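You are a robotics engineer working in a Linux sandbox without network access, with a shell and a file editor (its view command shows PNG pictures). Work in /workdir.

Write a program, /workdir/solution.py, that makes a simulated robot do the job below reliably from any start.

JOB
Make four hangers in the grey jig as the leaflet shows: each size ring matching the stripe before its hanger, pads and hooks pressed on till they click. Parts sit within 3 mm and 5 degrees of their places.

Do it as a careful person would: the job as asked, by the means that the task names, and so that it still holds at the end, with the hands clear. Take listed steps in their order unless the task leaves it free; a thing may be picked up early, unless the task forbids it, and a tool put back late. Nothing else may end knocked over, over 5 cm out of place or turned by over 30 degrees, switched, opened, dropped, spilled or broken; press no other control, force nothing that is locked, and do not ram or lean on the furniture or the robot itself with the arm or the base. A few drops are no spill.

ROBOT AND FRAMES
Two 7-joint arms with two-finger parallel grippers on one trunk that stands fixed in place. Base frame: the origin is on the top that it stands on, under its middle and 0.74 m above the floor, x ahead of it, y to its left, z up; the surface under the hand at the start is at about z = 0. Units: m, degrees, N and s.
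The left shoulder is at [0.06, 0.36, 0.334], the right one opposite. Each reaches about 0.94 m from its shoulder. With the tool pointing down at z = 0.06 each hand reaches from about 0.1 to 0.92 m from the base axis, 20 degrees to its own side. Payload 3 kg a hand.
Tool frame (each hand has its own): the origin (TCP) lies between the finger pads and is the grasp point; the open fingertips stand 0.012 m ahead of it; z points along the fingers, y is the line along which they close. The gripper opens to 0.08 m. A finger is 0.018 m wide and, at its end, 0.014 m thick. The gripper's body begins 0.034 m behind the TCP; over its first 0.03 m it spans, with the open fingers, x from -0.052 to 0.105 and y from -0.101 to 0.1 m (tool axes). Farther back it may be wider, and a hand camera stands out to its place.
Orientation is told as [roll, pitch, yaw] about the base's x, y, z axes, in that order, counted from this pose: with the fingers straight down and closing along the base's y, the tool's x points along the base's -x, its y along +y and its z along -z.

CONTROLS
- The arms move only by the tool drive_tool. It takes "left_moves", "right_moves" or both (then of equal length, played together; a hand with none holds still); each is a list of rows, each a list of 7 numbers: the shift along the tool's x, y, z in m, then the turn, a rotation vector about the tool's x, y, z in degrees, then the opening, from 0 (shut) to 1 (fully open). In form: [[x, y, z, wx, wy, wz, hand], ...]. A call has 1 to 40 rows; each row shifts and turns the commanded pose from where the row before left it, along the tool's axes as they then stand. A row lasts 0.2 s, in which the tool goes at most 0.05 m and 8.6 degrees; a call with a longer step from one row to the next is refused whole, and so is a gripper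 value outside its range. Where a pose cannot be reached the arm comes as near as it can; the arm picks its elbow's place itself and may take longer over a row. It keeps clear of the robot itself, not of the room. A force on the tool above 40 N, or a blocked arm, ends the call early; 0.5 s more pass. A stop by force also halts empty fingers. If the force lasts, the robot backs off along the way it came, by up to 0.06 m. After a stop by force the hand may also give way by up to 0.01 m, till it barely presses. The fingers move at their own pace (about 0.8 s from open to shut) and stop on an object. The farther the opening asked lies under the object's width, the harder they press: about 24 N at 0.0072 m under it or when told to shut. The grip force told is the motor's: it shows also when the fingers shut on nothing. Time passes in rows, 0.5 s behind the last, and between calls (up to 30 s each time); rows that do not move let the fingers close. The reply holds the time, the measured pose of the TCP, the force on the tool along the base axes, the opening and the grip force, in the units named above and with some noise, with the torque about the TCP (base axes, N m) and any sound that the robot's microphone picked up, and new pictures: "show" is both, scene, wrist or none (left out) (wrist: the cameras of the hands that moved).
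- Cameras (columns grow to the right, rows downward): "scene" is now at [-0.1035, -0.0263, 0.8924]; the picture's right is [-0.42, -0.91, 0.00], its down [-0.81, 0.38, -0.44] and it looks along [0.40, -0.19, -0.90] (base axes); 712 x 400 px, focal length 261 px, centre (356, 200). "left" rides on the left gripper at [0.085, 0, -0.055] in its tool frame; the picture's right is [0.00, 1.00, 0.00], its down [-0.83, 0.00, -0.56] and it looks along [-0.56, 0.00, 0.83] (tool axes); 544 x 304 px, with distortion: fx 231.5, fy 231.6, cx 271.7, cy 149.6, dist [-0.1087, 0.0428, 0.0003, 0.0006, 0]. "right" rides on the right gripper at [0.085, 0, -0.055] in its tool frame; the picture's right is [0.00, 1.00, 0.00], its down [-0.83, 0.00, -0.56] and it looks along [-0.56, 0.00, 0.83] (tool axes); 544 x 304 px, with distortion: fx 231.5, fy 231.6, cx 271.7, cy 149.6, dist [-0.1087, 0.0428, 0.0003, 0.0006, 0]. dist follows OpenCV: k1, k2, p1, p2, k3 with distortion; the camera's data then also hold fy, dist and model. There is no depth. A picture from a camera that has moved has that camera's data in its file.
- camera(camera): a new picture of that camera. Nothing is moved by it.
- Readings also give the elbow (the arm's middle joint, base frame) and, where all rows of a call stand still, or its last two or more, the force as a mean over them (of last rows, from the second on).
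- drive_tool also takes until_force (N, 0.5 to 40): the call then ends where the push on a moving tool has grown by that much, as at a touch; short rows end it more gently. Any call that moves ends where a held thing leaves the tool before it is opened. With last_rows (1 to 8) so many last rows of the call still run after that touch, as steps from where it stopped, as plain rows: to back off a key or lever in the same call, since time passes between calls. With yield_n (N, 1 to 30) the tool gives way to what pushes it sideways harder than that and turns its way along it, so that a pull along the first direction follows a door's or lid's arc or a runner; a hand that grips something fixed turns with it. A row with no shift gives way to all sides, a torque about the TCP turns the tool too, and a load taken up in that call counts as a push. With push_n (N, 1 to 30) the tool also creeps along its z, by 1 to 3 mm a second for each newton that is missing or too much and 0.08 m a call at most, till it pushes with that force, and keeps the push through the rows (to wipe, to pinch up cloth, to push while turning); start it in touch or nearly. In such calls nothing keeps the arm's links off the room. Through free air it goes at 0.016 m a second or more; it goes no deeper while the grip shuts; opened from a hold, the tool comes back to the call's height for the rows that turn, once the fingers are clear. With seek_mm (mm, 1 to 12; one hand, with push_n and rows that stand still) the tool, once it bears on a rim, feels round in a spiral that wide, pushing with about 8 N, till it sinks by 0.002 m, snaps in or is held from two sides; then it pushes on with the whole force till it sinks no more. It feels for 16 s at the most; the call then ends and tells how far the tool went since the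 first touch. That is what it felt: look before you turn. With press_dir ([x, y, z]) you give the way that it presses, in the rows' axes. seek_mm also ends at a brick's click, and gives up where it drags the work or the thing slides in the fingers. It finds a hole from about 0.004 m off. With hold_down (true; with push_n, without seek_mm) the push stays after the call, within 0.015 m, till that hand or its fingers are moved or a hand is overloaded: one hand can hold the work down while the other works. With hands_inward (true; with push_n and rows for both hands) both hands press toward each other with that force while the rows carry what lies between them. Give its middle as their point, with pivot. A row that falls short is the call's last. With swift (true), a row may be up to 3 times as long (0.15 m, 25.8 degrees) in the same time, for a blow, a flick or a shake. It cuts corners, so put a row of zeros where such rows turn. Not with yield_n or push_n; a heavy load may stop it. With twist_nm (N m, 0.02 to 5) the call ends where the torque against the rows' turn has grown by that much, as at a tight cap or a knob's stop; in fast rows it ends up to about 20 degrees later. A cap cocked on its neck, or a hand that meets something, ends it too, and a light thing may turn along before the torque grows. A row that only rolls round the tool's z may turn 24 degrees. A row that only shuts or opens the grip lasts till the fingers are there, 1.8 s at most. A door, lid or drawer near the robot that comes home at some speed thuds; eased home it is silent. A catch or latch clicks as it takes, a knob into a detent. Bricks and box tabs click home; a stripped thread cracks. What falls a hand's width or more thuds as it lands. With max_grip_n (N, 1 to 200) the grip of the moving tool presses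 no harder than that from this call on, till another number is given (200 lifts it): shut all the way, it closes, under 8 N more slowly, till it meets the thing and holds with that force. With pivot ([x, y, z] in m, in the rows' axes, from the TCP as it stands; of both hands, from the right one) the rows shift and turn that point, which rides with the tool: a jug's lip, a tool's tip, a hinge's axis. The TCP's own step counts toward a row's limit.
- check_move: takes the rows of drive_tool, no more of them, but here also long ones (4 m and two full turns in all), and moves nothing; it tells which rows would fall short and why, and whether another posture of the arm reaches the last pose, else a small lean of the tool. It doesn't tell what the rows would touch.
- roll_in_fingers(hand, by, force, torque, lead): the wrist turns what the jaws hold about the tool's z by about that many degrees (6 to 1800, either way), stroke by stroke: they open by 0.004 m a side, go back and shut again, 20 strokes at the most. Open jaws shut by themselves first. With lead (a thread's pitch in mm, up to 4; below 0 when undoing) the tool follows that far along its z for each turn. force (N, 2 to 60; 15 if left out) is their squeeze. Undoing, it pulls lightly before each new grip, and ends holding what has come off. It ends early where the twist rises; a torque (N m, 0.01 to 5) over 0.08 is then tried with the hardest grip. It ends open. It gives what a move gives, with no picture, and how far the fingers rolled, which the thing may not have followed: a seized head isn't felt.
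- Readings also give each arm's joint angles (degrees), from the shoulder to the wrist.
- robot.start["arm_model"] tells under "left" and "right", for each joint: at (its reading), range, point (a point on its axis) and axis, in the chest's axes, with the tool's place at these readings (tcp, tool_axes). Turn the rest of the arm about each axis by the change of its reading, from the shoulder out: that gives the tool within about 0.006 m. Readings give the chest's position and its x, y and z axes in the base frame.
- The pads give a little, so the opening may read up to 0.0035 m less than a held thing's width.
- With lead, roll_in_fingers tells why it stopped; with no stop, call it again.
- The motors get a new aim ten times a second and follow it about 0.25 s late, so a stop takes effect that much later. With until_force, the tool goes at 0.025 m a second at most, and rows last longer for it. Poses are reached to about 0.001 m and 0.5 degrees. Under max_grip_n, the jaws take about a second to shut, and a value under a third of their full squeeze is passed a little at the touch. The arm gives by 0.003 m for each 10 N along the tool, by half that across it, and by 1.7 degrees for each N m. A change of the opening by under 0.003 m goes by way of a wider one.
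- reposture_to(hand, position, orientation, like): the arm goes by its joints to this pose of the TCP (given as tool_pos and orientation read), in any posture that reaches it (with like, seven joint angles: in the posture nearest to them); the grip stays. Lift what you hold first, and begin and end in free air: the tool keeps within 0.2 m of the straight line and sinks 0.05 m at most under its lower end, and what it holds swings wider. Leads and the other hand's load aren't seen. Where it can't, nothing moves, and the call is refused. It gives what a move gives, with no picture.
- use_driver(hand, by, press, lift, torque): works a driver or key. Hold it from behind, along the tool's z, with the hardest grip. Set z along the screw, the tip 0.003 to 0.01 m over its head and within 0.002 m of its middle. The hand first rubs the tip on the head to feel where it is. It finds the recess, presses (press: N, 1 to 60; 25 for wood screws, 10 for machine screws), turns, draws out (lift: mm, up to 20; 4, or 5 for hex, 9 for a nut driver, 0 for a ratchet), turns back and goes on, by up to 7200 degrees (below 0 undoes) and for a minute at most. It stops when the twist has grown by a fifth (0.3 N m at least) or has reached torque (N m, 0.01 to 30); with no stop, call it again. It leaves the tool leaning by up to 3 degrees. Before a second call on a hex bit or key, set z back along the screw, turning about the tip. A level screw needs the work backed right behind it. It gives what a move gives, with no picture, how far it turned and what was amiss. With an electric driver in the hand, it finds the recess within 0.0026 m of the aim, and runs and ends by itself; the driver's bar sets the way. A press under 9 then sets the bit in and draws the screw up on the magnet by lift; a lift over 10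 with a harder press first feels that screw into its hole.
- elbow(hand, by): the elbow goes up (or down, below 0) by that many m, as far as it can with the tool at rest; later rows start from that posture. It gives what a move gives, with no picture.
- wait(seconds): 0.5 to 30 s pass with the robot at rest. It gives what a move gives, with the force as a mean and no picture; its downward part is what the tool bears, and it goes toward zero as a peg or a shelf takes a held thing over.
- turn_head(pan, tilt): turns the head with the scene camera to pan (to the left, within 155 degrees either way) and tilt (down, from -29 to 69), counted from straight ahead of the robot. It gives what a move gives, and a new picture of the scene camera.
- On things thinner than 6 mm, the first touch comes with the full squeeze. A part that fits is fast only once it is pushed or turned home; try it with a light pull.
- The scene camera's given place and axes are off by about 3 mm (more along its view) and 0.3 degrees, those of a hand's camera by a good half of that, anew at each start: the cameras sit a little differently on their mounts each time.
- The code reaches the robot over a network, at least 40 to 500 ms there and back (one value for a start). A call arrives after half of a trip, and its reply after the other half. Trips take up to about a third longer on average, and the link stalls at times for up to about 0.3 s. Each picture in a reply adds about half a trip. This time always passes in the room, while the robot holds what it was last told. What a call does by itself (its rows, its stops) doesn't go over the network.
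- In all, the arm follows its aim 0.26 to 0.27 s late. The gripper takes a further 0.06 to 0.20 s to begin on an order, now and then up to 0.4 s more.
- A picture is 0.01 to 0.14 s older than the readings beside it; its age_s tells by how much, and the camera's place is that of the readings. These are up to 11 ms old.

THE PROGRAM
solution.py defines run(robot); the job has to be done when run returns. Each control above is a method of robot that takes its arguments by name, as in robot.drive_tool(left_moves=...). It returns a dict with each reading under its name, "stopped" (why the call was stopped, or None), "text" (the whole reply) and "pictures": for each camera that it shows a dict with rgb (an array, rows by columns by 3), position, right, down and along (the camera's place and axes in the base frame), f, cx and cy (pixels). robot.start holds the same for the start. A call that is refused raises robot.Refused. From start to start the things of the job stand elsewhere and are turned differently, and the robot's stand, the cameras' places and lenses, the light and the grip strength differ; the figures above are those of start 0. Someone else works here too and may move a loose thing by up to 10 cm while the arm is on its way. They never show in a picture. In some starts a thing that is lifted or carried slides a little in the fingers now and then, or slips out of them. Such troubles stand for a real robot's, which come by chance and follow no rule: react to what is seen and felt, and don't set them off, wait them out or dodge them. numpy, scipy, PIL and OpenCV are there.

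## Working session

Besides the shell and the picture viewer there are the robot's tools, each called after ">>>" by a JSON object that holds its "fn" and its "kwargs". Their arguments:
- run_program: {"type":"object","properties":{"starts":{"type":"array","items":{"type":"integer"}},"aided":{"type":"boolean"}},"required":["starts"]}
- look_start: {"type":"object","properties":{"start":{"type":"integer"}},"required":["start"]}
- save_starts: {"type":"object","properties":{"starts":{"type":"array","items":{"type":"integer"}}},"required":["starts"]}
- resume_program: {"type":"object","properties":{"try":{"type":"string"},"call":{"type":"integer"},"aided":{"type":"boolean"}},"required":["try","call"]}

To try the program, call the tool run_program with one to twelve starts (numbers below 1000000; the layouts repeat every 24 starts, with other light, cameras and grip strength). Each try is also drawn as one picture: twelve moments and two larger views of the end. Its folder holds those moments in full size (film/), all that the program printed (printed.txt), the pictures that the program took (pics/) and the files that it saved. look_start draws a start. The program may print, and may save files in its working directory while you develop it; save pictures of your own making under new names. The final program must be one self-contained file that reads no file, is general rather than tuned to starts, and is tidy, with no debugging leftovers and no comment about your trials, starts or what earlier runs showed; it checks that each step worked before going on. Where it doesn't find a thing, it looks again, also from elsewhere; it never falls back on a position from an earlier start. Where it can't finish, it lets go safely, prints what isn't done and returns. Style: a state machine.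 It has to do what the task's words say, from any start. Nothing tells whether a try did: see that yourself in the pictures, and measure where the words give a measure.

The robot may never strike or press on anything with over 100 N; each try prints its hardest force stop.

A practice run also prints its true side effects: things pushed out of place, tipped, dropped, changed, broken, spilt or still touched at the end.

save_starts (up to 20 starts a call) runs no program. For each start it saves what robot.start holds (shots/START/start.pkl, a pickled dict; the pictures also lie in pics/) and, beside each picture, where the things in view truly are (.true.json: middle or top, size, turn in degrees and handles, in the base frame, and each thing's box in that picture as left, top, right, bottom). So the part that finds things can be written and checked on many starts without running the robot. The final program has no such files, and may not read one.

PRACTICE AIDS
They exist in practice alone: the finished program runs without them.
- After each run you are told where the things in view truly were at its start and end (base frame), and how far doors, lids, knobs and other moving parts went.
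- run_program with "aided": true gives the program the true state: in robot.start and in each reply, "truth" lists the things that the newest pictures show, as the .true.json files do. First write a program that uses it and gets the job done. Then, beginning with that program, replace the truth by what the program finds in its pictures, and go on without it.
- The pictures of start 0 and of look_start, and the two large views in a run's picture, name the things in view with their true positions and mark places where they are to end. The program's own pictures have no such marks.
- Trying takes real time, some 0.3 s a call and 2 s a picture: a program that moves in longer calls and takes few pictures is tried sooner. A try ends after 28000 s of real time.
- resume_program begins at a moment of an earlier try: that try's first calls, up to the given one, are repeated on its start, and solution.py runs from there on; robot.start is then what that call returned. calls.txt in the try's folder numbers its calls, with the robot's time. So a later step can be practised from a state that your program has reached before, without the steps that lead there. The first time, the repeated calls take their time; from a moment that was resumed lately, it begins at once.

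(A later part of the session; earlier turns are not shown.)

```bash
cd /workdir; sed -n 1,300p src/m_arm.py; cd dev; python lg.py 044_start136 246 256 | cut -c1-170
```

```text
# -------------------------------------------------------------------------------------------------------- arms

FULL_OPENING = 0.08
TRAVEL_GAP = 0.012
HINDMOST = -0.15
PARKED = np.array([-35.0, -62, 0, 150, 0, 96, 0])


class Trouble(Exception):
    """A step that did not go as planned."""


def sweep(start, goal):
    """The postures of a move by the joints, at small steps."""
    return np.linspace(start, goal, int(abs(goal - start).max() / 2.5) + 2)


class Arm:
    """One arm with its gripper and camera: it plans its own postures and paths and carries them out."""

    def __init__(self, robot, side, kinematics, world):
        self.robot, self.side, self.kinematics, self.world = robot, side, kinematics, world
        self.lens = Lens()
        self.other = None
        self.held = self.hold = self.held_width = None
        self.opening = FULL_OPENING
        self.way_back, self.barred, self.clicks = [], [], 0
        self.read(robot.start)

    def read(self, reply):
        axes = Rotation.from_euler("xyz", reply[f"{self.side}_orientation"], degrees=True).as_matrix() @ DOWN
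        self.tool = pose(reply[f"{self.side}_tool_pos"], axes)
        self.joints = np.array(reply[f"{self.side}_joint angles"], float)
        self.width, self.force = reply[f"{self.side}_width"], reply[f"{self.side}_wrist_force"]
        self.clicks += "snap" in reply.get("heard", "")
        return reply

    def look(self):
        """Takes a picture. The camera's pose tells the tool's more exactly than the readings do."""
        view = View(self.robot.camera(camera=self.side)["pictures"][self.side], self.lens)
        self.tool = view.told @ inverse(CAMERA_MOUNT)
        view.blockers.append(hand_at(self.tool, self.width, with_palm=False))
        return view

    # Planning.

    def within(self, world):
        """A stand-in for this arm, to plan with in a changed world."""
        arm = copy.copy(self)
        arm.world = world
        return arm

    def ball_table(self, part, hold):
        if part is None:
            return BALLS
        balls = PART_BALLS[part.kind]
        return np.vstack([BALLS, np.column_stack([np.full(len(balls), 7), to_world(hold, balls[:, :3]), balls[:, 3]])])

    def gaps(self, postures, which, part=None, hold=None, beside=None):
        """The room that each posture leaves, with a part in the hand and the other arm in a given posture."""
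        balls = self.kinematics.balls(postures, self.ball_table(part, hold))
        other = self.other.kinematics.balls(PARKED if beside is None else beside)
        return np.minimum.reduce([self.world.gaps(balls[:, which], part), ball_gap(balls, other) - 2 * SELF_ROOM,
                                  ball_gap(balls[:, UPPER_BALLS], balls[:, OUTER_BALLS]) - 1.5 * SELF_ROOM,
                                  ball_gap(balls[:, FOREARM_BALLS], balls[:, HAND_BALLS]) + TRAVEL_GAP,
                                  balls[:, HAND_BALLS, 0].min(1) - HINDMOST])

    def strain(self, postures):
        """A cost that grows near the joints' limits, with a low elbow, a twisted arm and a wrist bent backward."""
        limits = (12 / np.maximum(self.kinematics.slack(postures), 0.1)).sum(-1)
        bent_back = np.maximum(-postures[..., 5], 0) / 8
        return limits + bent_back + ((postures[..., [1, 2, 4]] / (70, 55, 80)) ** (2, 4, 2)).sum(-1)

    def is_barred(self, posture):
        return any(abs(posture - barred).max() < 12 for barred in self.barred)

    def way_out(self, frames, near, part=None, hold=None):
        """The cost of straight moves through tool frames out to free air and back, and the posture out there."""
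        postures = self.kinematics.postures(frames[0])
        costs = self.strain(postures) + abs(postures - near).max(1) / 120
        order = np.argsort(costs)[:60:2]
        if not len(order):
            return np.inf, None
        for index in order[self.gaps(postures[order], LINK_BALLS, part, hold) > TRAVEL_GAP][:12:3]:
            out = self.kinematics.follow(postures[index], frames[1:])
            if (out is None or not self.kinematics.is_plain(out).all() or self.is_barred(out[-1])
                    or self.gaps(out, LINK_BALLS, part, hold).min() < TRAVEL_GAP
                    or self.gaps(out[-1], MOVING_BALLS, part, hold)[0] < TRAVEL_GAP + 0.002):
                continue
            back = self.kinematics.follow(out[-1], frames[-2::-1])
            if back is not None and self.gaps(back, LINK_BALLS, part, hold).min() > 0.8 * TRAVEL_GAP:
                path = np.vstack([out, back])
                haste = abs(np.diff(path, axis=0)).max() / 6
                return costs[index] + self.strain(path).max() - self.strain(path[0]) + haste, out[-1]
        return np.inf, None

    def is_clear(self, path, over_table=False):
        """Whether a path leaves room to travel. It may begin with less, and may have to stay above the table."""
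        places = self.kinematics.frames(path)[:, 7, :3, 3]
        if over_table:
            overhang = self.world.overhang(places)
            if overhang.max() > max(overhang[0], overhang[-1], -0.04) + 0.005:
                return False
        gaps = self.gaps(path, MOVING_BALLS, self.held, self.hold, self.other.joints)
        return (gaps >= np.minimum(TRAVEL_GAP, gaps[0] - 0.002 + 0.1 * norm(places - places[0]))).all()

    def is_roomy(self, posture):
        return (self.kinematics.is_plain(posture)
                and self.gaps(posture, MOVING_BALLS, self.held, self.hold, self.other.joints)[0] > TRAVEL_GAP + 0.002)

    def waypoints(self, goal):
        """Postures above both ends of a journey, above its middle, and drawn in toward the shoulder."""
        ends = [self.joints, goal]
        tools = [self.kinematics.tool(end) for end in ends]
        halfway = self.kinematics.tool(np.mean(ends, 0))
        middle = pose((tools[0][:3, 3] + tools[1][:3, 3]) / 2, halfway[:3, :3])
        starts = list(zip(ends, tools)) + [(np.mean(ends, 0), middle), (np.mean(ends, 0), halfway)]
        paths = [self.kinematics.follow(joints, [shifted(tool, by)]) for joints, tool in starts
                 for by in (0.05 * Z, 0.12 * Z, 0.05 * (Z - X), 0.12 * (Z - X), -0.1 * X, -0.2 * X)]
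        found = [path[-1] for path in paths if path is not None]
        found += [np.r_[end[0] + end[2], PARKED[1:6], last] for end in ends for last in (end[6], 0)] + [PARKED]
        return [joints for joints in found if self.strain(joints) < 10 and self.is_roomy(joints)]

    def detour(self, goal):
        """Postures along a winding way, found by growing random trails from both ends of a journey till two meet."""
        random = np.random.default_rng(0)
        trails, others = [[self.joints]], [[goal]]
        for _ in range(1200):
            trails, others = others, trails
            trail = trails[random.integers(len(trails))]
            nearest = min(others, key=lambda other: norm(other[-1] - trail[-1]))
            step = (trail[-1] + random.random() ** 2 * (nearest[-1] - trail[-1])
                    + random.normal(0, random.uniform(4, 20), 7))
            if self.is_roomy(step) and self.is_clear(sweep(trail[-1], step)):
                trails.append(trail + [step])
                if self.is_clear(sweep(nearest[-1], step)):
                    return trails[-1][1:] + nearest[1:]
        return []

    def route(self, goal, over_table=False, winding=False):
        """The shortest list of postures that leads to a goal through free air, or None."""
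        if self.is_clear(sweep(self.joints, goal), over_table):
            return [goal]
        nodes = np.array([self.joints, goal] + self.waypoints(goal) + (self.detour(goal) if winding else []))
        effort = 50 + abs(nodes[:, None] - nodes).max(2) + 0.2 * abs(nodes[:, None] - nodes).sum(2)
        queue, reached = [(0, 0, [0])], set()
        while queue:
            _, spent, trail = heapq.heappop(queue)
            last = trail[-1]
            if last in reached or len(trail) > 1 and not self.is_clear(sweep(*nodes[trail[-2:]]), over_table):
                continue
            if last == 1:
                return list(nodes[trail[1:]])
            reached.add(last)
            for node in set(range(len(nodes))) - reached:
                total = spent + effort[last, node]
                heapq.heappush(queue, (total + effort[node, 1] * (node != 1), total, trail + [node]))
        return None

    # Moving.

    def bar(self, posture, why):
        """Keeps later plans away from a posture that turned out to be of no use."""
        self.barred.append(posture)
        return Trouble(f"the {self.side} arm {why}")

    def travel(self, goal):
        """Goes to a posture through free air. A held part stays above the table where that is possible.

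        A leg that the robot does not take is halved. As a leg may end in another posture than was asked for,
        each is checked from where the arm really is. The journey ends early if a held part slips.
        """
        legs = [goal] * (abs(goal - self.joints).max() > 0.3).item()
        for count in range(40):
            if not legs or self.grip_has_changed:
                return
            if count == 0 or not self.is_clear(sweep(self.joints, legs[0])):
                legs = ((self.held and self.route(goal, over_table=True))
                        or self.route(goal) or self.route(goal, winding=True))
            if not legs:
                break
            short = abs(legs[0] - self.joints).max() < 25
            if (short or self.is_direct(legs[0])) and self.swing(legs[0]) or short and self.slide(legs[0]):
                legs.pop(0)
            elif short:
                break
            else:
                legs.insert(0, (self.joints + legs[0]) / 2)
        raise self.bar(goal, "has no free path")

    def is_direct(self, goal):
        """Whether a move by the joints keeps the tool near the straight line, and does not tip a held part about."""
        tools = self.kinematics.frames(np.linspace(self.joints, goal, 20))[:, 7]
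        places, ups = tools[:, :3, 3], tools[:, 2, :3]
        return (norm(places - np.linspace(places[0], places[-1], 20)).max() < 0.17
                and places[:, 2].min() > places[[0, -1], 2].min() - 0.04
                and not (self.held and norm(ups - np.linspace(ups[0], ups[-1], 20)).max() > 0.15))

    def swing(self, goal):
        """A move by the joints. Returns whether the robot took it."""
        tool = self.kinematics.tool(goal)
        angles = Rotation.from_matrix(tool[:3, :3] @ DOWN).as_euler("xyz", degrees=True)
        try:
            reply = self.read(self.robot.reposture_to(hand=self.side, position=tool[:3, 3].tolist(),
                                                      orientation=angles.tolist(), like=goal.tolist()))
        except self.robot.Refused:
            return False
        if reply["stopped"]:
            raise Trouble(reply["stopped"])
        return True

    def slide(self, goal):
        """A straight move in place of a short one by the joints. Returns whether it could be made."""
        frames = [self.kinematics.tool(goal)]
        path = self.kinematics.follow(self.joints, frames)
        possible = path is not None and self.is_clear(path) and self.can_glide(frames)
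        if possible:
            self.glide(frames)
        return possible

    def park(self):
        if abs(self.joints - PARKED).max() > 5:
            self.travel(PARKED)

    def rows(self, frames, steps):
        rows, here = [], self.tool
        for frame, step in zip(frames, np.broadcast_to(steps, len(frames))):
            shift, rotation = frame[:3, 3] - here[:3, 3], spin_of(inverse(here) @ frame)
            count = min(int(max(norm(shift) / step, np.degrees(norm(rotation)) / 8)) + 1, 40 // len(frames))
            for k in range(count):
                axes = here[:3, :3] @ spin(rotation * k / count)
                rows.append([*(shift @ axes / count), *(np.degrees(rotation) / count), self.opening / FULL_OPENING])
            here = frame
        return np.array(rows).tolist()

    def drive(self, rows, **options):
        try:
            return self.read(self.robot.drive_tool(**{f"{self.side}_moves": rows}, **options))
        except self.robot.Refused as refusal:
            raise Trouble(f"a move of the {self.side} hand was refused: {refusal}") from refusal

    def can_glide(self, frames):
        return "every row is in reach" in self.robot.check_move(**{f"{self.side}_moves": self.rows(frames, 0.03)})

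    def glide(self, frames, step=0.03):
        """Straight moves through free air."""
        reply = self.drive(self.rows(frames, step))
        if reply["stopped"] or norm(self.tool[:3, 3] - frames[-1][:3, 3]) > 0.015:
            raise Trouble(reply["stopped"] or f"the {self.side} hand fell short")

    def withdraw(self):
        """Goes back out to free air the way that the hand came in."""
        frames, self.way_back = [frame for frame in self.way_back if frame[2, 3] > self.tool[2, 3] + MM], []
        if frames:
            self.glide(frames, 0.02)

    def feel(self, frames, force, steps=0.005):
        """Slow straight moves that end at a touch. Returns whether the hand got all the way."""
        self.drive(self.rows(frames, steps), until_force=force)
        return norm(self.tool[:3, 3] - frames[-1][:3, 3]) < 0.003

    def ease_to(self, frame):
        """A slow straight move, slower still at its end. A thing that it touches is given more room from then on."""
        for force in (4, 3):
            gap = frame[:3, 3] - self.tool[:3, 3]
            if self.feel([shifted(frame, -unit(gap) * min(norm(gap), 0.004)), frame], force, (force * 0.0012, 0.0015)):
                return
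        if norm(self.tool[:3, 3] - frame[:3, 3]) > 0.005:
            min(self.world.things(self.held), key=hand_at(self.tool, self.width).gap).margin += MM
            raise Trouble(f"the {self.side} hand met something")

    def stay(self, count=1, **options):
        return self.drive([[0, 0, 0, 0, 0, 0, self.opening / FULL_OPENING]] * count, **options)

    def set_fingers(self, opening, force=200):
        self.opening = min(opening, FULL_OPENING)
        self.stay(max_grip_n=force)

    def load(self):
        """The weight on the hand; a high one is measured again over some time."""
        if self.force[2] < -1.5:
            self.read(self.robot.wait(seconds=1))
        return -self.force[2]

    def take(self, part, hold):
        self.held, self.hold, self.held_width = part, hold, self.width

    def let_go(self, opening):
        self.set_fingers(opening)
        self.held = None

    def put_down(self):
        """Lowers the held part where it is till it touches, and lets it go."""
        part, self.way_back = self.held, self.way_back or [self.tool]
        self.feel([shifted(self.tool, -replace(part, frame=self.tool @ self.hold).bottom * Z)], 2, 0.003)
        part.frame = self.tool @ self.hold
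        self.let_go(self.width + 0.01)
        self.withdraw()

    @property
246 repos r 467.7 [0.3768,-0.2751,0.1495] [5.0,1.9,112.5] [0.0,-1.1,-0.5] 0.0204 off1 [6,-15,11,166,1,33,-97]
247 repos r 471.0 [0.3632,0.04,0.1488] [0.1,-0.1,-90.3] [0.4,0.1,0.0] 0.0204 off0 [2,15,50,136,-20,35,-202]
248 repos r 472.1 [0.3632,0.0404,0.0994] [0.1,0.3,-89.9] [0.1,0.4,-0.2] 0.0204 off0 [8,23,42,136,-31,30,-195]
249 drive r 473.1 [0.3356,0.0196,0.1093] [0.2,0.0,-90.0] [-0.1,0.4,0.2] 0.0204
250 drive r {'max_grip_n': 200} 474.7 [0.3355,0.0193,0.1091] [0.2,0.0,-90.0] [0.5,-1.0,-0.5] 0.0322
251 drive r 475.9 [0.3355,0.0193,0.1091] [0.2,0.0,-90.0] [-0.4,-0.4,0.7] 0.0322
252 drive r {'max_grip_n': 200} 477.1 [0.3356,0.0193,0.1091] [0.2,0.0,-90.0] [-0.8,-0.6,-0.1] 0.0
252# DROP pad [0.0011 0.08 0.1094]
252# TROUBLE check_hold the pad slipped out of the fingers pad[0.336 0.02 0.102] yaw-90 tilt0 c0.56 TRUE d[ 83.4 19.9 -63.3] yaw-91 tilt0
252# TROUBLE carry the pad slipped out of the fingers pad[0.336 0.02 0.102] yaw-90 tilt0 c0.56 TRUE d[ 83.4 19.9 -63.3] yaw-91 tilt0
253 wait r {'seconds': 2} 479.8 [0.3356,0.0193,0.1091] [0.2,0.0,-90.0] [0.3,0.3,-0.2] 0.0
254 drive r {'max_grip_n': 200} 481.0 [0.3355,0.0193,0.1091] [0.2,0.0,-90.0] [-0.2,0.4,0.1] 0.0371
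254# TROUBLE inspect the right arm has no free path pad[0.336 0.02 0.021] yaw-90 tilt0 c0.56 TRUE d[83.4 19.9 18.5] yaw-91 tilt0
254# TROUBLE inspect the right arm has no free path pad[0.336 0.02 0.021] yaw-90 tilt0 c0.56 TRUE d[83.4 19.9 18.5] yaw-91 tilt0
254# TROUBLE inspect the right arm has no free path pad[0.336 0.02 0.021] yaw-90 tilt0 c0.56 TRUE d[83.4 19.9 18.5] yaw-91 tilt0
254# TROUBLE inspect the right arm has no free path pad[0.336 0.02 0.021] yaw-90 tilt0 c0.56 TRUE d[83.4 19.9 18.5] yaw-91 tilt0
254# TROUBLE inspect the right arm has no free path pad[0.336 0.02 0.021] yaw-90 tilt0 c0.56 TRUE d[83.4 19.9 18.5] yaw-91 tilt0
254# TROUBLE inspect the right arm has no free path pad[0.336 0.02 0.021] yaw-90 tilt0 c0.56 TRUE d[83.4 19.9 18.5] yaw-91 tilt0
254# TROUBLE inspect the right arm has no free path pad[0.336 0.02 0.021] yaw-90 tilt0 c0.56 TRUE d[83.4 19.9 18.5] yaw-91 tilt0
255 repos r 488.4 [0.3359,0.0186,0.1591] [0.4,0.1,-90.0] [0.2,-0.5,0.7] 0.0371 off1 [-15,10,67,143,-17,34,-204]
256 repos r 491.3 [0.3533,-0.2571,0.2184] [28.8,-5.6,135.2] [0.0,0.7,0.1] 0.0371 off1 [4,-14,19,150,-2,72,-114]
```

```bash
cd /workdir; ls; wc -l src/*.py; cat build.sh mk.sh; cat dev/ed.py; grep -n "unite\|certainty" src/*.py
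```

```text
build.sh
dev
mk.sh
mont.py
pics
runs
shots
solution.py
src
src_022
src_027
src_029
src_033
src_035
src_036
src_038
src_039
src_041
src_043pre
start0
t2.py
tools_truth.py
v
    19 src/a_head.py
   211 src/b_geom.py
   109 src/c_shapes.py
   126 src/d_kin.py
   108 src/e_view.py
   128 src/f_world.py
    98 src/g_fit.py
   106 src/h_station.py
   440 src/i_parts.py
   334 src/m_arm.py
   387 src/n_plan.py
   486 src/z_job.py
  2552 total
#!/bin/bash
# build.sh -> dev/core.py (library)
cd /workdir; cat src/[a-z]_*.py > dev/core.py
#!/bin/bash
cd /workdir; ./build.sh; cat dev/core.py dev/rec.py dev/main.py > solution.py; cp solution.py dev/full.py; python -c "import solution"
def sub(p,a,b):
    import glob
    p=glob.glob('/workdir/src/'+p+'*')[0] if len(p)==1 else '/workdir/'+p
    s=open(p).read(); assert s.count(a)==1,(p,s.count(a),a); open(p,'w').write(s.replace(a,b))
def block(p,a,b,new):
    """replaces from a up to (not including) b"""
    import glob
    p=glob.glob('/workdir/src/'+p+'*')[0] if len(p)==1 else '/workdir/'+p
    s=open(p).read(); i=s.index(a); k=s.index(b,i) if b else len(s); old=s[i:k]; open(p,'w').write(s[:i]+new+s[k:]); return old
src/b_geom.py:163:    certainty: float = 0.0
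src/f_world.py:47:    def unite(self, body, colour):
src/i_parts.py:202:def certainty(part, views, screens):
src/i_parts.py:258:        return (certainty(guess, views, screens) + 0.04 * (guess.tilt < 45)
src/i_parts.py:270:               key=lambda guess: certainty(guess, views, screens))
src/i_parts.py:294:    part.certainty = certainty(part, views, screens) * float(ramp(abs(gap), 0.012, 0.002)) * (1 if level else 0.92)
src/i_parts.py:325:        if len(views) > 1 and not any(part.certainty > 0.72 for part in parts):
src/i_parts.py:350:    return [part for part in parts if part.certainty > 0.35]
src/i_parts.py:369:    return [part for part in parts if part.certainty > 0.3]
src/i_parts.py:399:    for guess in sorted(guesses, key=lambda part: -part.certainty):
src/i_parts.py:400:        if (guess.certainty > enough and world.missing(guess.name) and world.overhang(guess.middle) < 0
src/i_parts.py:424:        if part.kind == "hook" and part.certainty < 0.55:
src/i_parts.py:433:        if not any(part.distance(place) < 0.002 for part in world.parts + [g for g in guesses if g.certainty > 0.62]):
src/i_parts.py:435:    admit([guess for guess in guesses if guess.certainty > SURE], views, world)
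src/i_parts.py:436:    hints = [guess for guess in in_sight + guesses if guess.certainty > 0.2 and world.is_trapped(guess)]
src/z_job.py:31:        return part.certainty / 3 + min(part.tilt, 40) / 30 + part.middle[0]
src/z_job.py:32:    return part.certainty + (part.kind == "hook") * min(part.tilt, 40) / 30
src/z_job.py:121:                is_clear = (sought.certainty > (PERHAPS if sought.kind == "body" else SURE)
src/z_job.py:308:            self.world.unite(hanger, seat.colour)
```

```bash
cd /workdir; cat src/z_job.py
```

```text
# ------------------------------------------------------------------------------------------------------- the job

@dataclass
class Fitting:
    """How a kind of part goes into its seat: how deep, the force of a touch, and the pushes to try till it clicks."""
    depth: float
    touch: float
    presses: tuple = ()


FITTINGS = {"body": Fitting(0.011, 5), "pad": Fitting(0.015, 4, (15, 19, 24, 29)),
            "ring": Fitting(0.024, 3), "hook": Fitting(0.012, 3, (15, 19, 24))}
SURVEY_PLACES = ((-0.13, 0.1), (0.09, 0.1), (0.09, 0.3), (0.09, 0.5), (-0.13, 0.5), (-0.13, 0.3))
MOST_SETBACKS, MOST_SEARCHES = 60, 3


def leaflet_seats(jig, colours):
    """All seats in the leaflet's order: bodies, pads, rings, hooks. Hanger 1 is the farthest."""
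    hangers = list(enumerate(zip(JIG_SLOTS[::-1], colours[::-1]), 1))
    return [Seat(f"{kind} of hanger {number}", kind, colour, jig @ slot @ place)
            for kind, places in (("body", [pose()]), ("pad", PAD_SEATS), ("ring", [RING_SEAT]), ("hook", [HOOK_SEAT]))
            for number, (slot, colour) in hangers for place in places]


def urgency(part):
    """Parts that are seen clearly go first, and hooks that lie, as they need the most room in the jig.

    So do bodies that lean, as they may weigh on others. The nearest body is the handiest for sweeping, so it is kept.
    """
    if part.kind == "body":
        return part.certainty / 3 + min(part.tilt, 40) / 30 + part.middle[0]
    return part.certainty + (part.kind == "hook") * min(part.tilt, 40) / 30


class Job:
    """The state machine. Each state is a method that returns the next state; a Trouble leads to the state recover."""

    def __init__(self, robot):
        self.robot = robot
        models = {side: Kinematics(side, robot.start) for side in ("left", "right")}
        self.world = World([model.shoulder for model in models.values()])
        self.arms = [Arm(robot, side, model, self.world) for side, model in models.items()]
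        self.arms[0].other, self.arms[1].other = self.arms[::-1]
        self.seats, self.setbacks, self.tried_grasps, self.swept, self.searches = [], [], [], [], 0
        self.part = self.arm = self.grasp = self.picking = self.placing = None
        self.jig_was_pushed = False

    def run(self, state):
        while state:
            try:
                state = state()
            except Trouble as trouble:
                print(f"Setback in {state.__name__}: {trouble}")
                self.setbacks.append(self.part.middle if self.part else np.zeros(3))
                state = self.recover if len(self.setbacks) < MOST_SETBACKS else self.finish

    # What the states share.

    @property
    def due_seats(self):
        """The open seats of the leaflet's first unfinished step."""
        empty = [seat for seat in self.seats if not seat.part]
        return [seat for seat in empty if seat.kind == empty[0].kind]

    def seats_for(self, part):
        return [seat for seat in self.due_seats if seat.kind == part.kind and part.colour in ("", seat.colour)]

    def setbacks_at(self, part):
        return sum(1 for place in self.setbacks if norm((place - part.middle)[:2]) < 0.02)

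    def arms_for(self, place):
        return sorted(self.arms, key=lambda arm: abs(norm((place - arm.kinematics.shoulder)[:2]) - 0.4))

    def jig_views(self, arm, height):
        """An arm's pictures of the jig from three sides."""
        arm.other.park()
        target, side = to_world(self.world.jig.frame, height * Z), np.sign(arm.kinematics.shoulder[1])
        return [view for yaw in (-90, -170, -10)
                for view in arm.view(target, (0.23, 0.3), yaws=side * yaw + np.r_[0, -20, 20], pitches=(15, 25, 34))]

    def table_views(self):
        """Each arm's pictures of the jig and of its own half of the table; from other sides with each search."""
        views, jig = [], self.world.jig.frame
        for arm, side in zip(self.arms, (1, -1)):
            views += self.jig_views(arm, STRIPE_Z)
            yaws = side * (np.array([0, -30, 30]) + (0, -70, 70)[self.searches % 3])
            for x, y in SURVEY_PLACES:
                pitches = (34, 45) if x < 0 else (34,)
                tries = (arm.view(to_world(jig, (x + ahead, side * y, 0)), (0.3,), yaws=yaws, pitches=pitches)
                         for ahead in (0, 0.04, 0.08))
                views += next(filter(None, tries), [])
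        return views

    def close_view(self, part, views):
        """One more picture of a part, from another side than the given ones."""
        def drawback(eye):
            apart = min([angle_between(eye - target, view.eye - target) for view in views], default=90)
            hidden = np.any([thing.hides(eye, marks) for thing in screens], axis=0).mean()
            edge_on = not any(faces(place, part) for place in [eye] + [view.eye for view in views[-2:]])
            return max(0, 45 - apart) / 5 + 20 * hidden + 6 * edge_on

        target, screens = part.middle, self.world.screens(part.middle, part)
        marks = target + 0.008 * np.vstack([X, -X, Y, -Y, Z])
        for arm in self.arms_for(target):
            arm.other.park()
            found = arm.view(target, (0.19, 0.23, 0.27), drawback=drawback)
            if found:
                return found
        return []

    def examine(self, sought):
        """Looks closely at a part from two sides, or from more till its pose is clear. Returns it as it is seen."""
        views = []
        for _ in range(4):
            views += self.close_view(sought, views)
            if len(views) > 1:
                update_parts(self.world, views[-3:], sought.middle)
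                near = [part for part in self.world.parts
                        if part.name == sought.name and not part.fitted and norm(part.middle - sought.middle) < 0.025]
                sought = min(near, key=lambda part: norm(part.middle - sought.middle), default=sought)
                is_clear = (sought.certainty > (PERHAPS if sought.kind == "body" else SURE)
                            and any(faces(view.eye, sought) for view in views[-3:]))
                if near and is_clear and (sought.tilt < 5 or len(views) > 2):
                    break
        if len(views) < 2 or sought not in self.world.parts:
            raise Trouble(f"no {sought.kind} is to be seen where it was")
        return sought

    def goals(self, make_goals, places):
        """The goals of the chosen part for any grasp. They cost more for a grasp like one that has failed."""
        def goals_for(grasp):
            failures = sum(norm(bad.point - grasp.point) < 0.01 and np.sum((bad.tool * grasp.tool)[:3, :3]) > 2.9
                           for bad in self.tried_grasps)
            return [(cost + 2 * failures, tool, seat) for cost, tool, seat in make_goals(self.part, grasp, places)]
        return goals_for

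    def adopt(self, plan):
        """Takes on a plan for the chosen part's transfer, if there is one."""
        if plan:
            self.arm, self.grasp, self.picking, self.placing = plan
        return bool(plan)

    def turn_to(self, hindrance):
        """Chooses a part that is in the chosen part's way in its stead, if there is one that may yet be moved."""
        if not hindrance or self.setbacks_at(hindrance) > 3:
            return False
        self.setbacks.append(self.part.middle)
        self.part = hindrance
        return True

    @property
    def cornered(self):
        """The parts that lie too near an arm's column, as far as the chosen part can be used to slide them out."""
        return [part for part in self.world.parts if self.part.kind == "body" and part.kind != "body"
                and norm(self.world.off_columns(part.middle)) < CORNERED and self.setbacks_at(part) < 3]

    @property
    def stuck(self):
        """The cornered parts that no hand could take firmly, even with nothing in its way."""
        cleared = self.world.without(*self.world.loose_parts)
        return [part for part in self.cornered if not can_take(self.arms, cleared, part)]

    def strokes_for(self, parts, world, reaches=FULL_REACHES):
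        return [stroke for part in parts for stroke in strokes(world, self.part, part, reaches)]

    def check_hold(self, has_failed=False):
        """Makes sure that the part is still in the fingers, and takes note if it has swung or slid there."""
        arm, part = self.arm, self.part
        part.frame = arm.tool @ arm.hold
        if arm.width < 0.002:
            raise Trouble(f"the {part.kind} slipped out of the fingers")
        slid_far = arm.grip_has_changed
        in_doubt = has_failed or abs(arm.width - arm.held_width) > 0.00025
        if in_doubt or arm.width < 0.009:
            slides = np.arange(0, part.shape.radius / 3, 0.003) if in_doubt else [0]
            swings = np.arange(-3, 4) * (3 if part.kind == "body" else 6) if has_failed and part.kind != "pad" else [0]
            arm.take(part, inverse(arm.tool) @ seen_in_hand(part, arm.tool, arm.look(), slides, swings).frame)
        if slid_far:
            raise Trouble(f"the {part.kind} slid in the fingers")

    def check_jig(self):
        """Measures the jig again, as it stands loose, and moves the seats with it. Returns the pictures."""
        views, jig = self.jig_views(self.arms_for(self.world.jig.middle)[0], 0.05), self.world.jig.frame
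        stripes, fitted = Thing("stripes", STRIPES, jig), [seat.part for seat in self.seats if seat.part]
        fit(stripes, views, fitted, creases=False, **ON_THE_LEVEL)
        if edge_support(stripes, views, fitted) > 0.6:
            self.world.jig.frame = stripes.frame
            for rider in self.seats + fitted:
                rider.frame = stripes.frame @ inverse(jig) @ rider.frame
        self.jig_was_pushed = False
        return views

    def check_seat(self, seat, views):
        """Makes sure that a part without a click sits in its seat, with a closer look where the views leave doubt."""
        if presence(seat.part, views, self.world) < 0.45:
            self.check_jig()
            views = self.close_view(seat.part, [])
            views += self.close_view(seat.part, views)
            if views and max(presence(seat.part, [view], self.world) for view in views) < 0.33:
                self.part, seat.part, self.part.fitted = seat.part, None, False
                raise Trouble(f"the {seat.label} is not in its place")

    def go_in(self, way):
        """From free air to just above a contact."""
        arm, frames = self.arm, way.frames[-2::-1]
        path = arm.kinematics.follow(arm.joints, frames)
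        if path is None or arm.gaps(path, LINK_BALLS, arm.held, arm.hold).min() < 0 or not arm.can_glide(frames):
            raise arm.bar(way.posture, "cannot reach down")
        arm.way_back = way.frames[-2:]
        arm.ease_to(frames[0])

    @property
    def goal(self):
        """The frame that the part is to have at the end of its transfer."""
        return self.placing.frames[0] @ self.grasp.hold

    # The states.

    def find_station(self):
        from_head = (self.robot.turn_head(pan=pan, tilt=62)["pictures"]["scene"] for pan in (0, 40, -40))
        from_hands = (self.robot.camera(camera=arm.side)["pictures"][arm.side] for arm in self.arms)
        pictures = itertools.chain([self.robot.start["pictures"]["scene"]], from_head, from_hands)
        found = next(filter(None, (find_jig([View(picture, Lens())]) for picture in pictures)), None)
        if not found:
            return self.finish
        self.world.set_jig(found[0])
        self.world.room.append(Thing("wall", CLUTTER, found[0]))
        return self.survey

    def survey(self):
        """Measures the jig, the cameras and the boards, and finds the parts."""
        self.arms[0].park()
        views = self.table_views()
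        found = find_jig([view for view in views if norm(view.eye - self.world.jig.middle) < 0.25])
        jig = calibrate(found[0], views) if found else None
        if jig is None:
            self.searches += 1
            raise Trouble("the jig's stripes are not clear in the pictures")
        for arm in self.arms:
            balance_colours(jig, [view for view in views if view.lens is arm.lens])
        self.world.set_jig(jig)
        self.world.boards = find_boards(jig, views)
        self.seats = leaflet_seats(jig, found[1])
        update_parts(self.world, views)
        return self.choose

    def search(self):
        """Looks over the whole table again for parts that are missing."""
        self.searches += 1
        update_parts(self.world, self.table_views())
        return self.choose

    def choose(self):
        """Takes a part for the step that is due. One that lies in the jig goes before all others."""
        if not self.due_seats:
            return self.final_check
        parts = [part for part in self.world.loose_parts if self.setbacks_at(part) < 8]
        parts = list(filter(self.world.is_trapped, parts)) or list(filter(self.seats_for, parts))
        astray = self.part and self.world.missing(self.part.name) and not self.part.fitted
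        if not parts or astray and not self.searches:
            return self.search if self.searches < MOST_SEARCHES else self.finish
        self.part = max(parts, key=lambda part: urgency(part) - self.setbacks_at(part))
        return self.inspect

    def inspect(self):
        self.part = self.examine(self.part)
        return self.plan_sweep if self.cornered else self.plan

    def plan_sweep(self):
        """On its way to the jig a body frees the parts that a hand could hardly get at. For the last, room is made."""
        arms, world, body = self.arms_for(self.part.middle), self.world, self.part
        movable = [part for part in world.loose_parts if part.kind != "body" and part not in self.cornered]
        stuck = self.stuck if len(self.due_seats) == 1 else []
        for parts, reaches in ((self.cornered, FULL_REACHES), (stuck, SHORT_REACHES)):
            goals = self.goals(stroke_goals, self.strokes_for(parts, world, reaches))
            if self.adopt(plan_transfer(arms, world, body, goals)):
                return self.pick
            goals = self.goals(stroke_goals, self.strokes_for(stuck, world.without(*movable), reaches))
            if self.turn_to(in_the_way(arms, world, body, goals, movable)):
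                return self.inspect
        return self.plan

    def plan(self):
        """Straight into a seat if that can be done. Else the part, or what is in its way, first goes to a free spot."""
        arms, world, part = self.arms_for(self.part.middle), self.world, self.part
        movable = world.without(part).loose_parts
        for ends, goals in ((2, self.goals(seat_goals, self.seats_for(part))),
                            (1, self.goals(spot_goals, world.free_spots(part)))):
            if self.adopt(plan_transfer(arms, world, part, goals)):
                return self.pick
            if self.turn_to(in_the_way(arms, world, part, goals, movable, ends)):
                return self.inspect
        if world.is_trapped(part):
            return self.plan_lift_out
        raise Trouble(f"there is no way to take the {part.kind}")

    def plan_lift_out(self):
        """A hanger that shuts the chosen part in goes to the rack, if need be from under that part.

        Its seat is due again once the part is out.
        """
        trapped = self.part
        apart = {seat: abs(to_local(seat.frame, trapped.middle)[1])
                 for seat in self.seats if seat.kind == "body" and seat.part}
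        beside = sorted((seat for seat in apart if apart[seat] < 0.07), key=apart.get)
        for ignored, seat in itertools.product(([], [trapped]), beside):
            hanger = self.part = seat.part
            self.world.unite(hanger, seat.colour)
            world = self.world.without(*ignored)
            free = [replace(seat, frame=slot) for slot in world.rack_slots
                    if all(replace(hanger, frame=slot).gap(part) > 0.004 for part in world.loose_parts)]
            if self.adopt(plan_transfer(self.arms_for(hanger.middle), world, hanger, self.goals(seat_goals, free))):
                seat.part, hanger.fitted = None, False
                return self.pick
        self.part = trapped
        raise Trouble(f"the {trapped.kind} is shut in by the hangers")

    def pick(self):
        """Grips the part, after a last look at it. A rough grasp is light, so that the part does not shoot out."""
        arm, part, grasp = self.arm, self.part, self.grasp
        arm.other.park()
        arm.travel(self.picking.posture)
        arm.set_fingers(self.picking.opening)
        self.go_in(self.picking)
        if presence(part, [arm.look()], self.world) < 0.28 - 0.15 * self.setbacks_at(part):
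            raise Trouble(f"the {part.kind} is not where it was")
        self.tried_grasps.append(grasp)
        arm.ease_to(grasp.tool)
        arm.set_fingers(0, 6 if grasp.rough else 200)
        if arm.width < 0.002 or not grasp.rough and abs(arm.width + 0.0008 - grasp.width) > 0.002:
            arm.set_fingers(self.picking.opening)
            raise Trouble(f"the fingers did not close on the {part.kind} as planned")
        error = inverse(arm.tool) @ grasp.tool
        part.frame = grasp.frame
        arm.take(part, pose(error[:3, 3] * (X + Z), spin(spin_of(error) * Y)) @ grasp.hold)
        return self.lift

    def lift(self):
        """Lifts the part gently, so that nothing comes along with it. One that is jammed aslant is set straight."""
        arm, part, above = self.arm, self.part, self.picking.frames[1]
        if not arm.feel([above], 3) and not arm.feel([above], 1.5) or arm.load() > 2.5:
            straight = pose(part.frame[:3, 3], (settled(part, self.world) if part.tilt < 25 else part).frame[:3, :3])
            low = straight @ inverse(arm.hold)
            arm.feel([self.grasp.tool, low], 12)
            arm.way_back = [pose(frame[:3, 3] + (low - self.grasp.tool)[:3, 3], low[:3, :3]) for frame in arm.way_back]
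            arm.feel([shifted(low, 0.025 * Z)], 8)
            if arm.load() > 2.5:
                arm.feel([low], 12)
                arm.let_go(self.picking.opening)
                raise Trouble(f"the {part.kind} is stuck")
        arm.withdraw()
        return self.carry

    def carry(self):
        if self.placing.stroke:
            self.setbacks.append(self.placing.stroke.part.middle)
        self.arm.travel(self.placing.posture)
        self.check_hold()
        self.go_in(self.placing)
        self.check_hold()
        return self.insert if self.placing.seat in self.seats else self.sweep if self.placing.stroke else self.set_down

    def sweep(self):
        """Slides a cornered part out with the end of the held body."""
        arm, part = self.arm, self.placing.stroke.part
        end, start, _ = (frame @ inverse(arm.hold) for frame in self.placing.stroke.frames)
        arm.ease_to(start)
        arm.feel([end], 4)
        gone = (arm.tool - start)[:3, 3] * (X + Y)
        part.frame = shifted(part.frame, gone - RUN_UP * unit(gone))
        self.swept.append(part)
        arm.glide([start], 0.01)
        arm.withdraw()
        return self.replan

    def insert(self):
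        """Lowers the part till it touches, feels for the way in if it bears on a rim, and pushes it home."""
        arm, fitting, up = self.arm, FITTINGS[self.part.kind], self.goal[:3, 2]
        clicks = arm.clicks
        for spiral in (4, 6):
            home = self.goal @ inverse(arm.hold)
            start = shifted(home, (fitting.depth + 0.008) * up)
            down = (-up @ home[:3, :3]).tolist()
            arm.feel([start], 6)
            arm.feel([start, shifted(home, -0.005 * up)], fitting.touch, 0.002)
            if (arm.tool - home)[:3, 3] @ up > 0.0025:
                arm.stay(3, seek_mm=spiral, push_n=10, press_dir=down)
                self.jig_was_pushed |= spiral > 4 or norm((arm.tool - home)[:2, 3]) > 0.002
            is_in = (arm.tool - home)[:3, 3] @ up < 0.55 * fitting.depth
            for force in fitting.presses:
                if is_in and arm.clicks == clicks and not arm.grip_has_changed:
                    arm.stay(8, push_n=force, press_dir=down)
            if arm.clicks > clicks if fitting.presses else is_in:
                self.placing.seat.part, self.part.fitted, self.searches, self.world.reserved = self.part, True, 0, []
                return self.release
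            arm.glide([shifted(arm.tool, (fitting.depth + 0.008) * up)], 0.005)
            self.check_hold(has_failed=True)
        raise Trouble(f"the {self.placing.seat.label} did not go home")

    def set_down(self):
        down = self.goal @ inverse(self.arm.hold)
        self.arm.feel([shifted(down, 0.008 * Z)], 3)
        self.arm.feel([shifted(down, -0.004 * Z)], 2, 0.0008)
        self.setbacks.append(self.grasp.point)
        return self.release

    def release(self):
        arm, part = self.arm, self.part
        part.frame = self.goal if part.fitted else settled(replace(part, frame=arm.tool @ arm.hold), self.world).frame
        arm.let_go(self.placing.opening)
        arm.withdraw()
        if part.fitted and not FITTINGS[part.kind].presses:
            self.check_seat(self.placing.seat, [arm.look()])
        if self.jig_was_pushed:
            self.check_jig()
        return self.check_sweeps if part.kind == "body" and part.fitted else self.choose

    def check_sweeps(self):
        """Looks where the swept parts have got to. If one is stuck yet, the last body comes out of the jig again."""
        while self.swept:
            with suppress(Trouble):
                self.examine(self.swept.pop())
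        if not self.seats_for(self.part) and self.stuck and self.setbacks_at(self.part) < 2:
            self.setbacks.append(self.part.middle)
            self.placing.seat.part, self.part.fitted = None, False
            return self.plan_sweep
        return self.choose

    def recover(self):
        """Brings the hands back to free air, and takes note if a part has been lost from one."""
        arm, part = self.arm, self.part
        if arm and arm.held:
            arm.read(self.robot.wait(seconds=2))
        if arm and arm.held and arm.width < 0.002:
            part.frame = arm.tool @ arm.hold
            at_goal = norm((part.frame - self.goal)[:2, 3]) < 0.005
            part.frame = self.goal if at_goal else settled(part, self.world).frame
            arm.let_go(self.placing.opening)
        for hand in self.arms:
            hand.withdraw()
        if arm and arm.held:
            return self.replan
        if part in self.world.parts and not part.fitted and self.setbacks_at(part) < 2:
            return self.inspect
        return self.choose if self.seats else self.survey

    def replan(self):
        """A new goal for a part that is still held: its seat by another way, or a place where it can be taken anew."""
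        arm, part = self.arm, self.part
        self.check_hold()
        grasp = self.grasp = replace(self.grasp, tool=arm.tool, frame=arm.tool @ arm.hold)
        hopeful = (part.kind == "body" or arm.is_barred(self.placing.posture)) and self.setbacks_at(part) < 3
        choices = [stroke_goals(part, grasp, self.strokes_for(self.cornered, self.world)),
                   seat_goals(part, grasp, self.seats_for(part)) if hopeful else [],
                   spot_goals(part, grasp, self.world.free_spots(part))]
        placings = (plan_placing(arm, self.world, part, grasp, goals, arm.joints) for goals in choices)
        self.placing = next(filter(None, placings), self.picking)
        if not arm.is_barred(self.placing.posture):
            return self.carry
        arm.put_down()
        return self.inspect

    def final_check(self):
        """Looks at the finished hangers from three sides. All their other parts are locked to the bodies."""
        views = self.check_jig()
        for seat in self.seats:
            if seat.kind == "body":
                screens = self.world.screens(seat.part.middle, seat.part)
                self.check_seat(seat, best_views(seat.part.middle, views, screens))
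        return self.finish

    def finish(self):
        """Sets down what is still held, clears the hands and tells what is not done."""
        for arm in self.arms:
            with suppress(Trouble):
                if arm.held:
                    arm.put_down()
                arm.withdraw()
                arm.park()
        undone = [seat.label for seat in self.seats if not seat.part] if self.seats else ["the jig was not found"]
        print("Not done: " + ", ".join(undone) if undone else "All four hangers are made.")


def run(robot):
    job = Job(robot)
    job.run(job.find_station)
```

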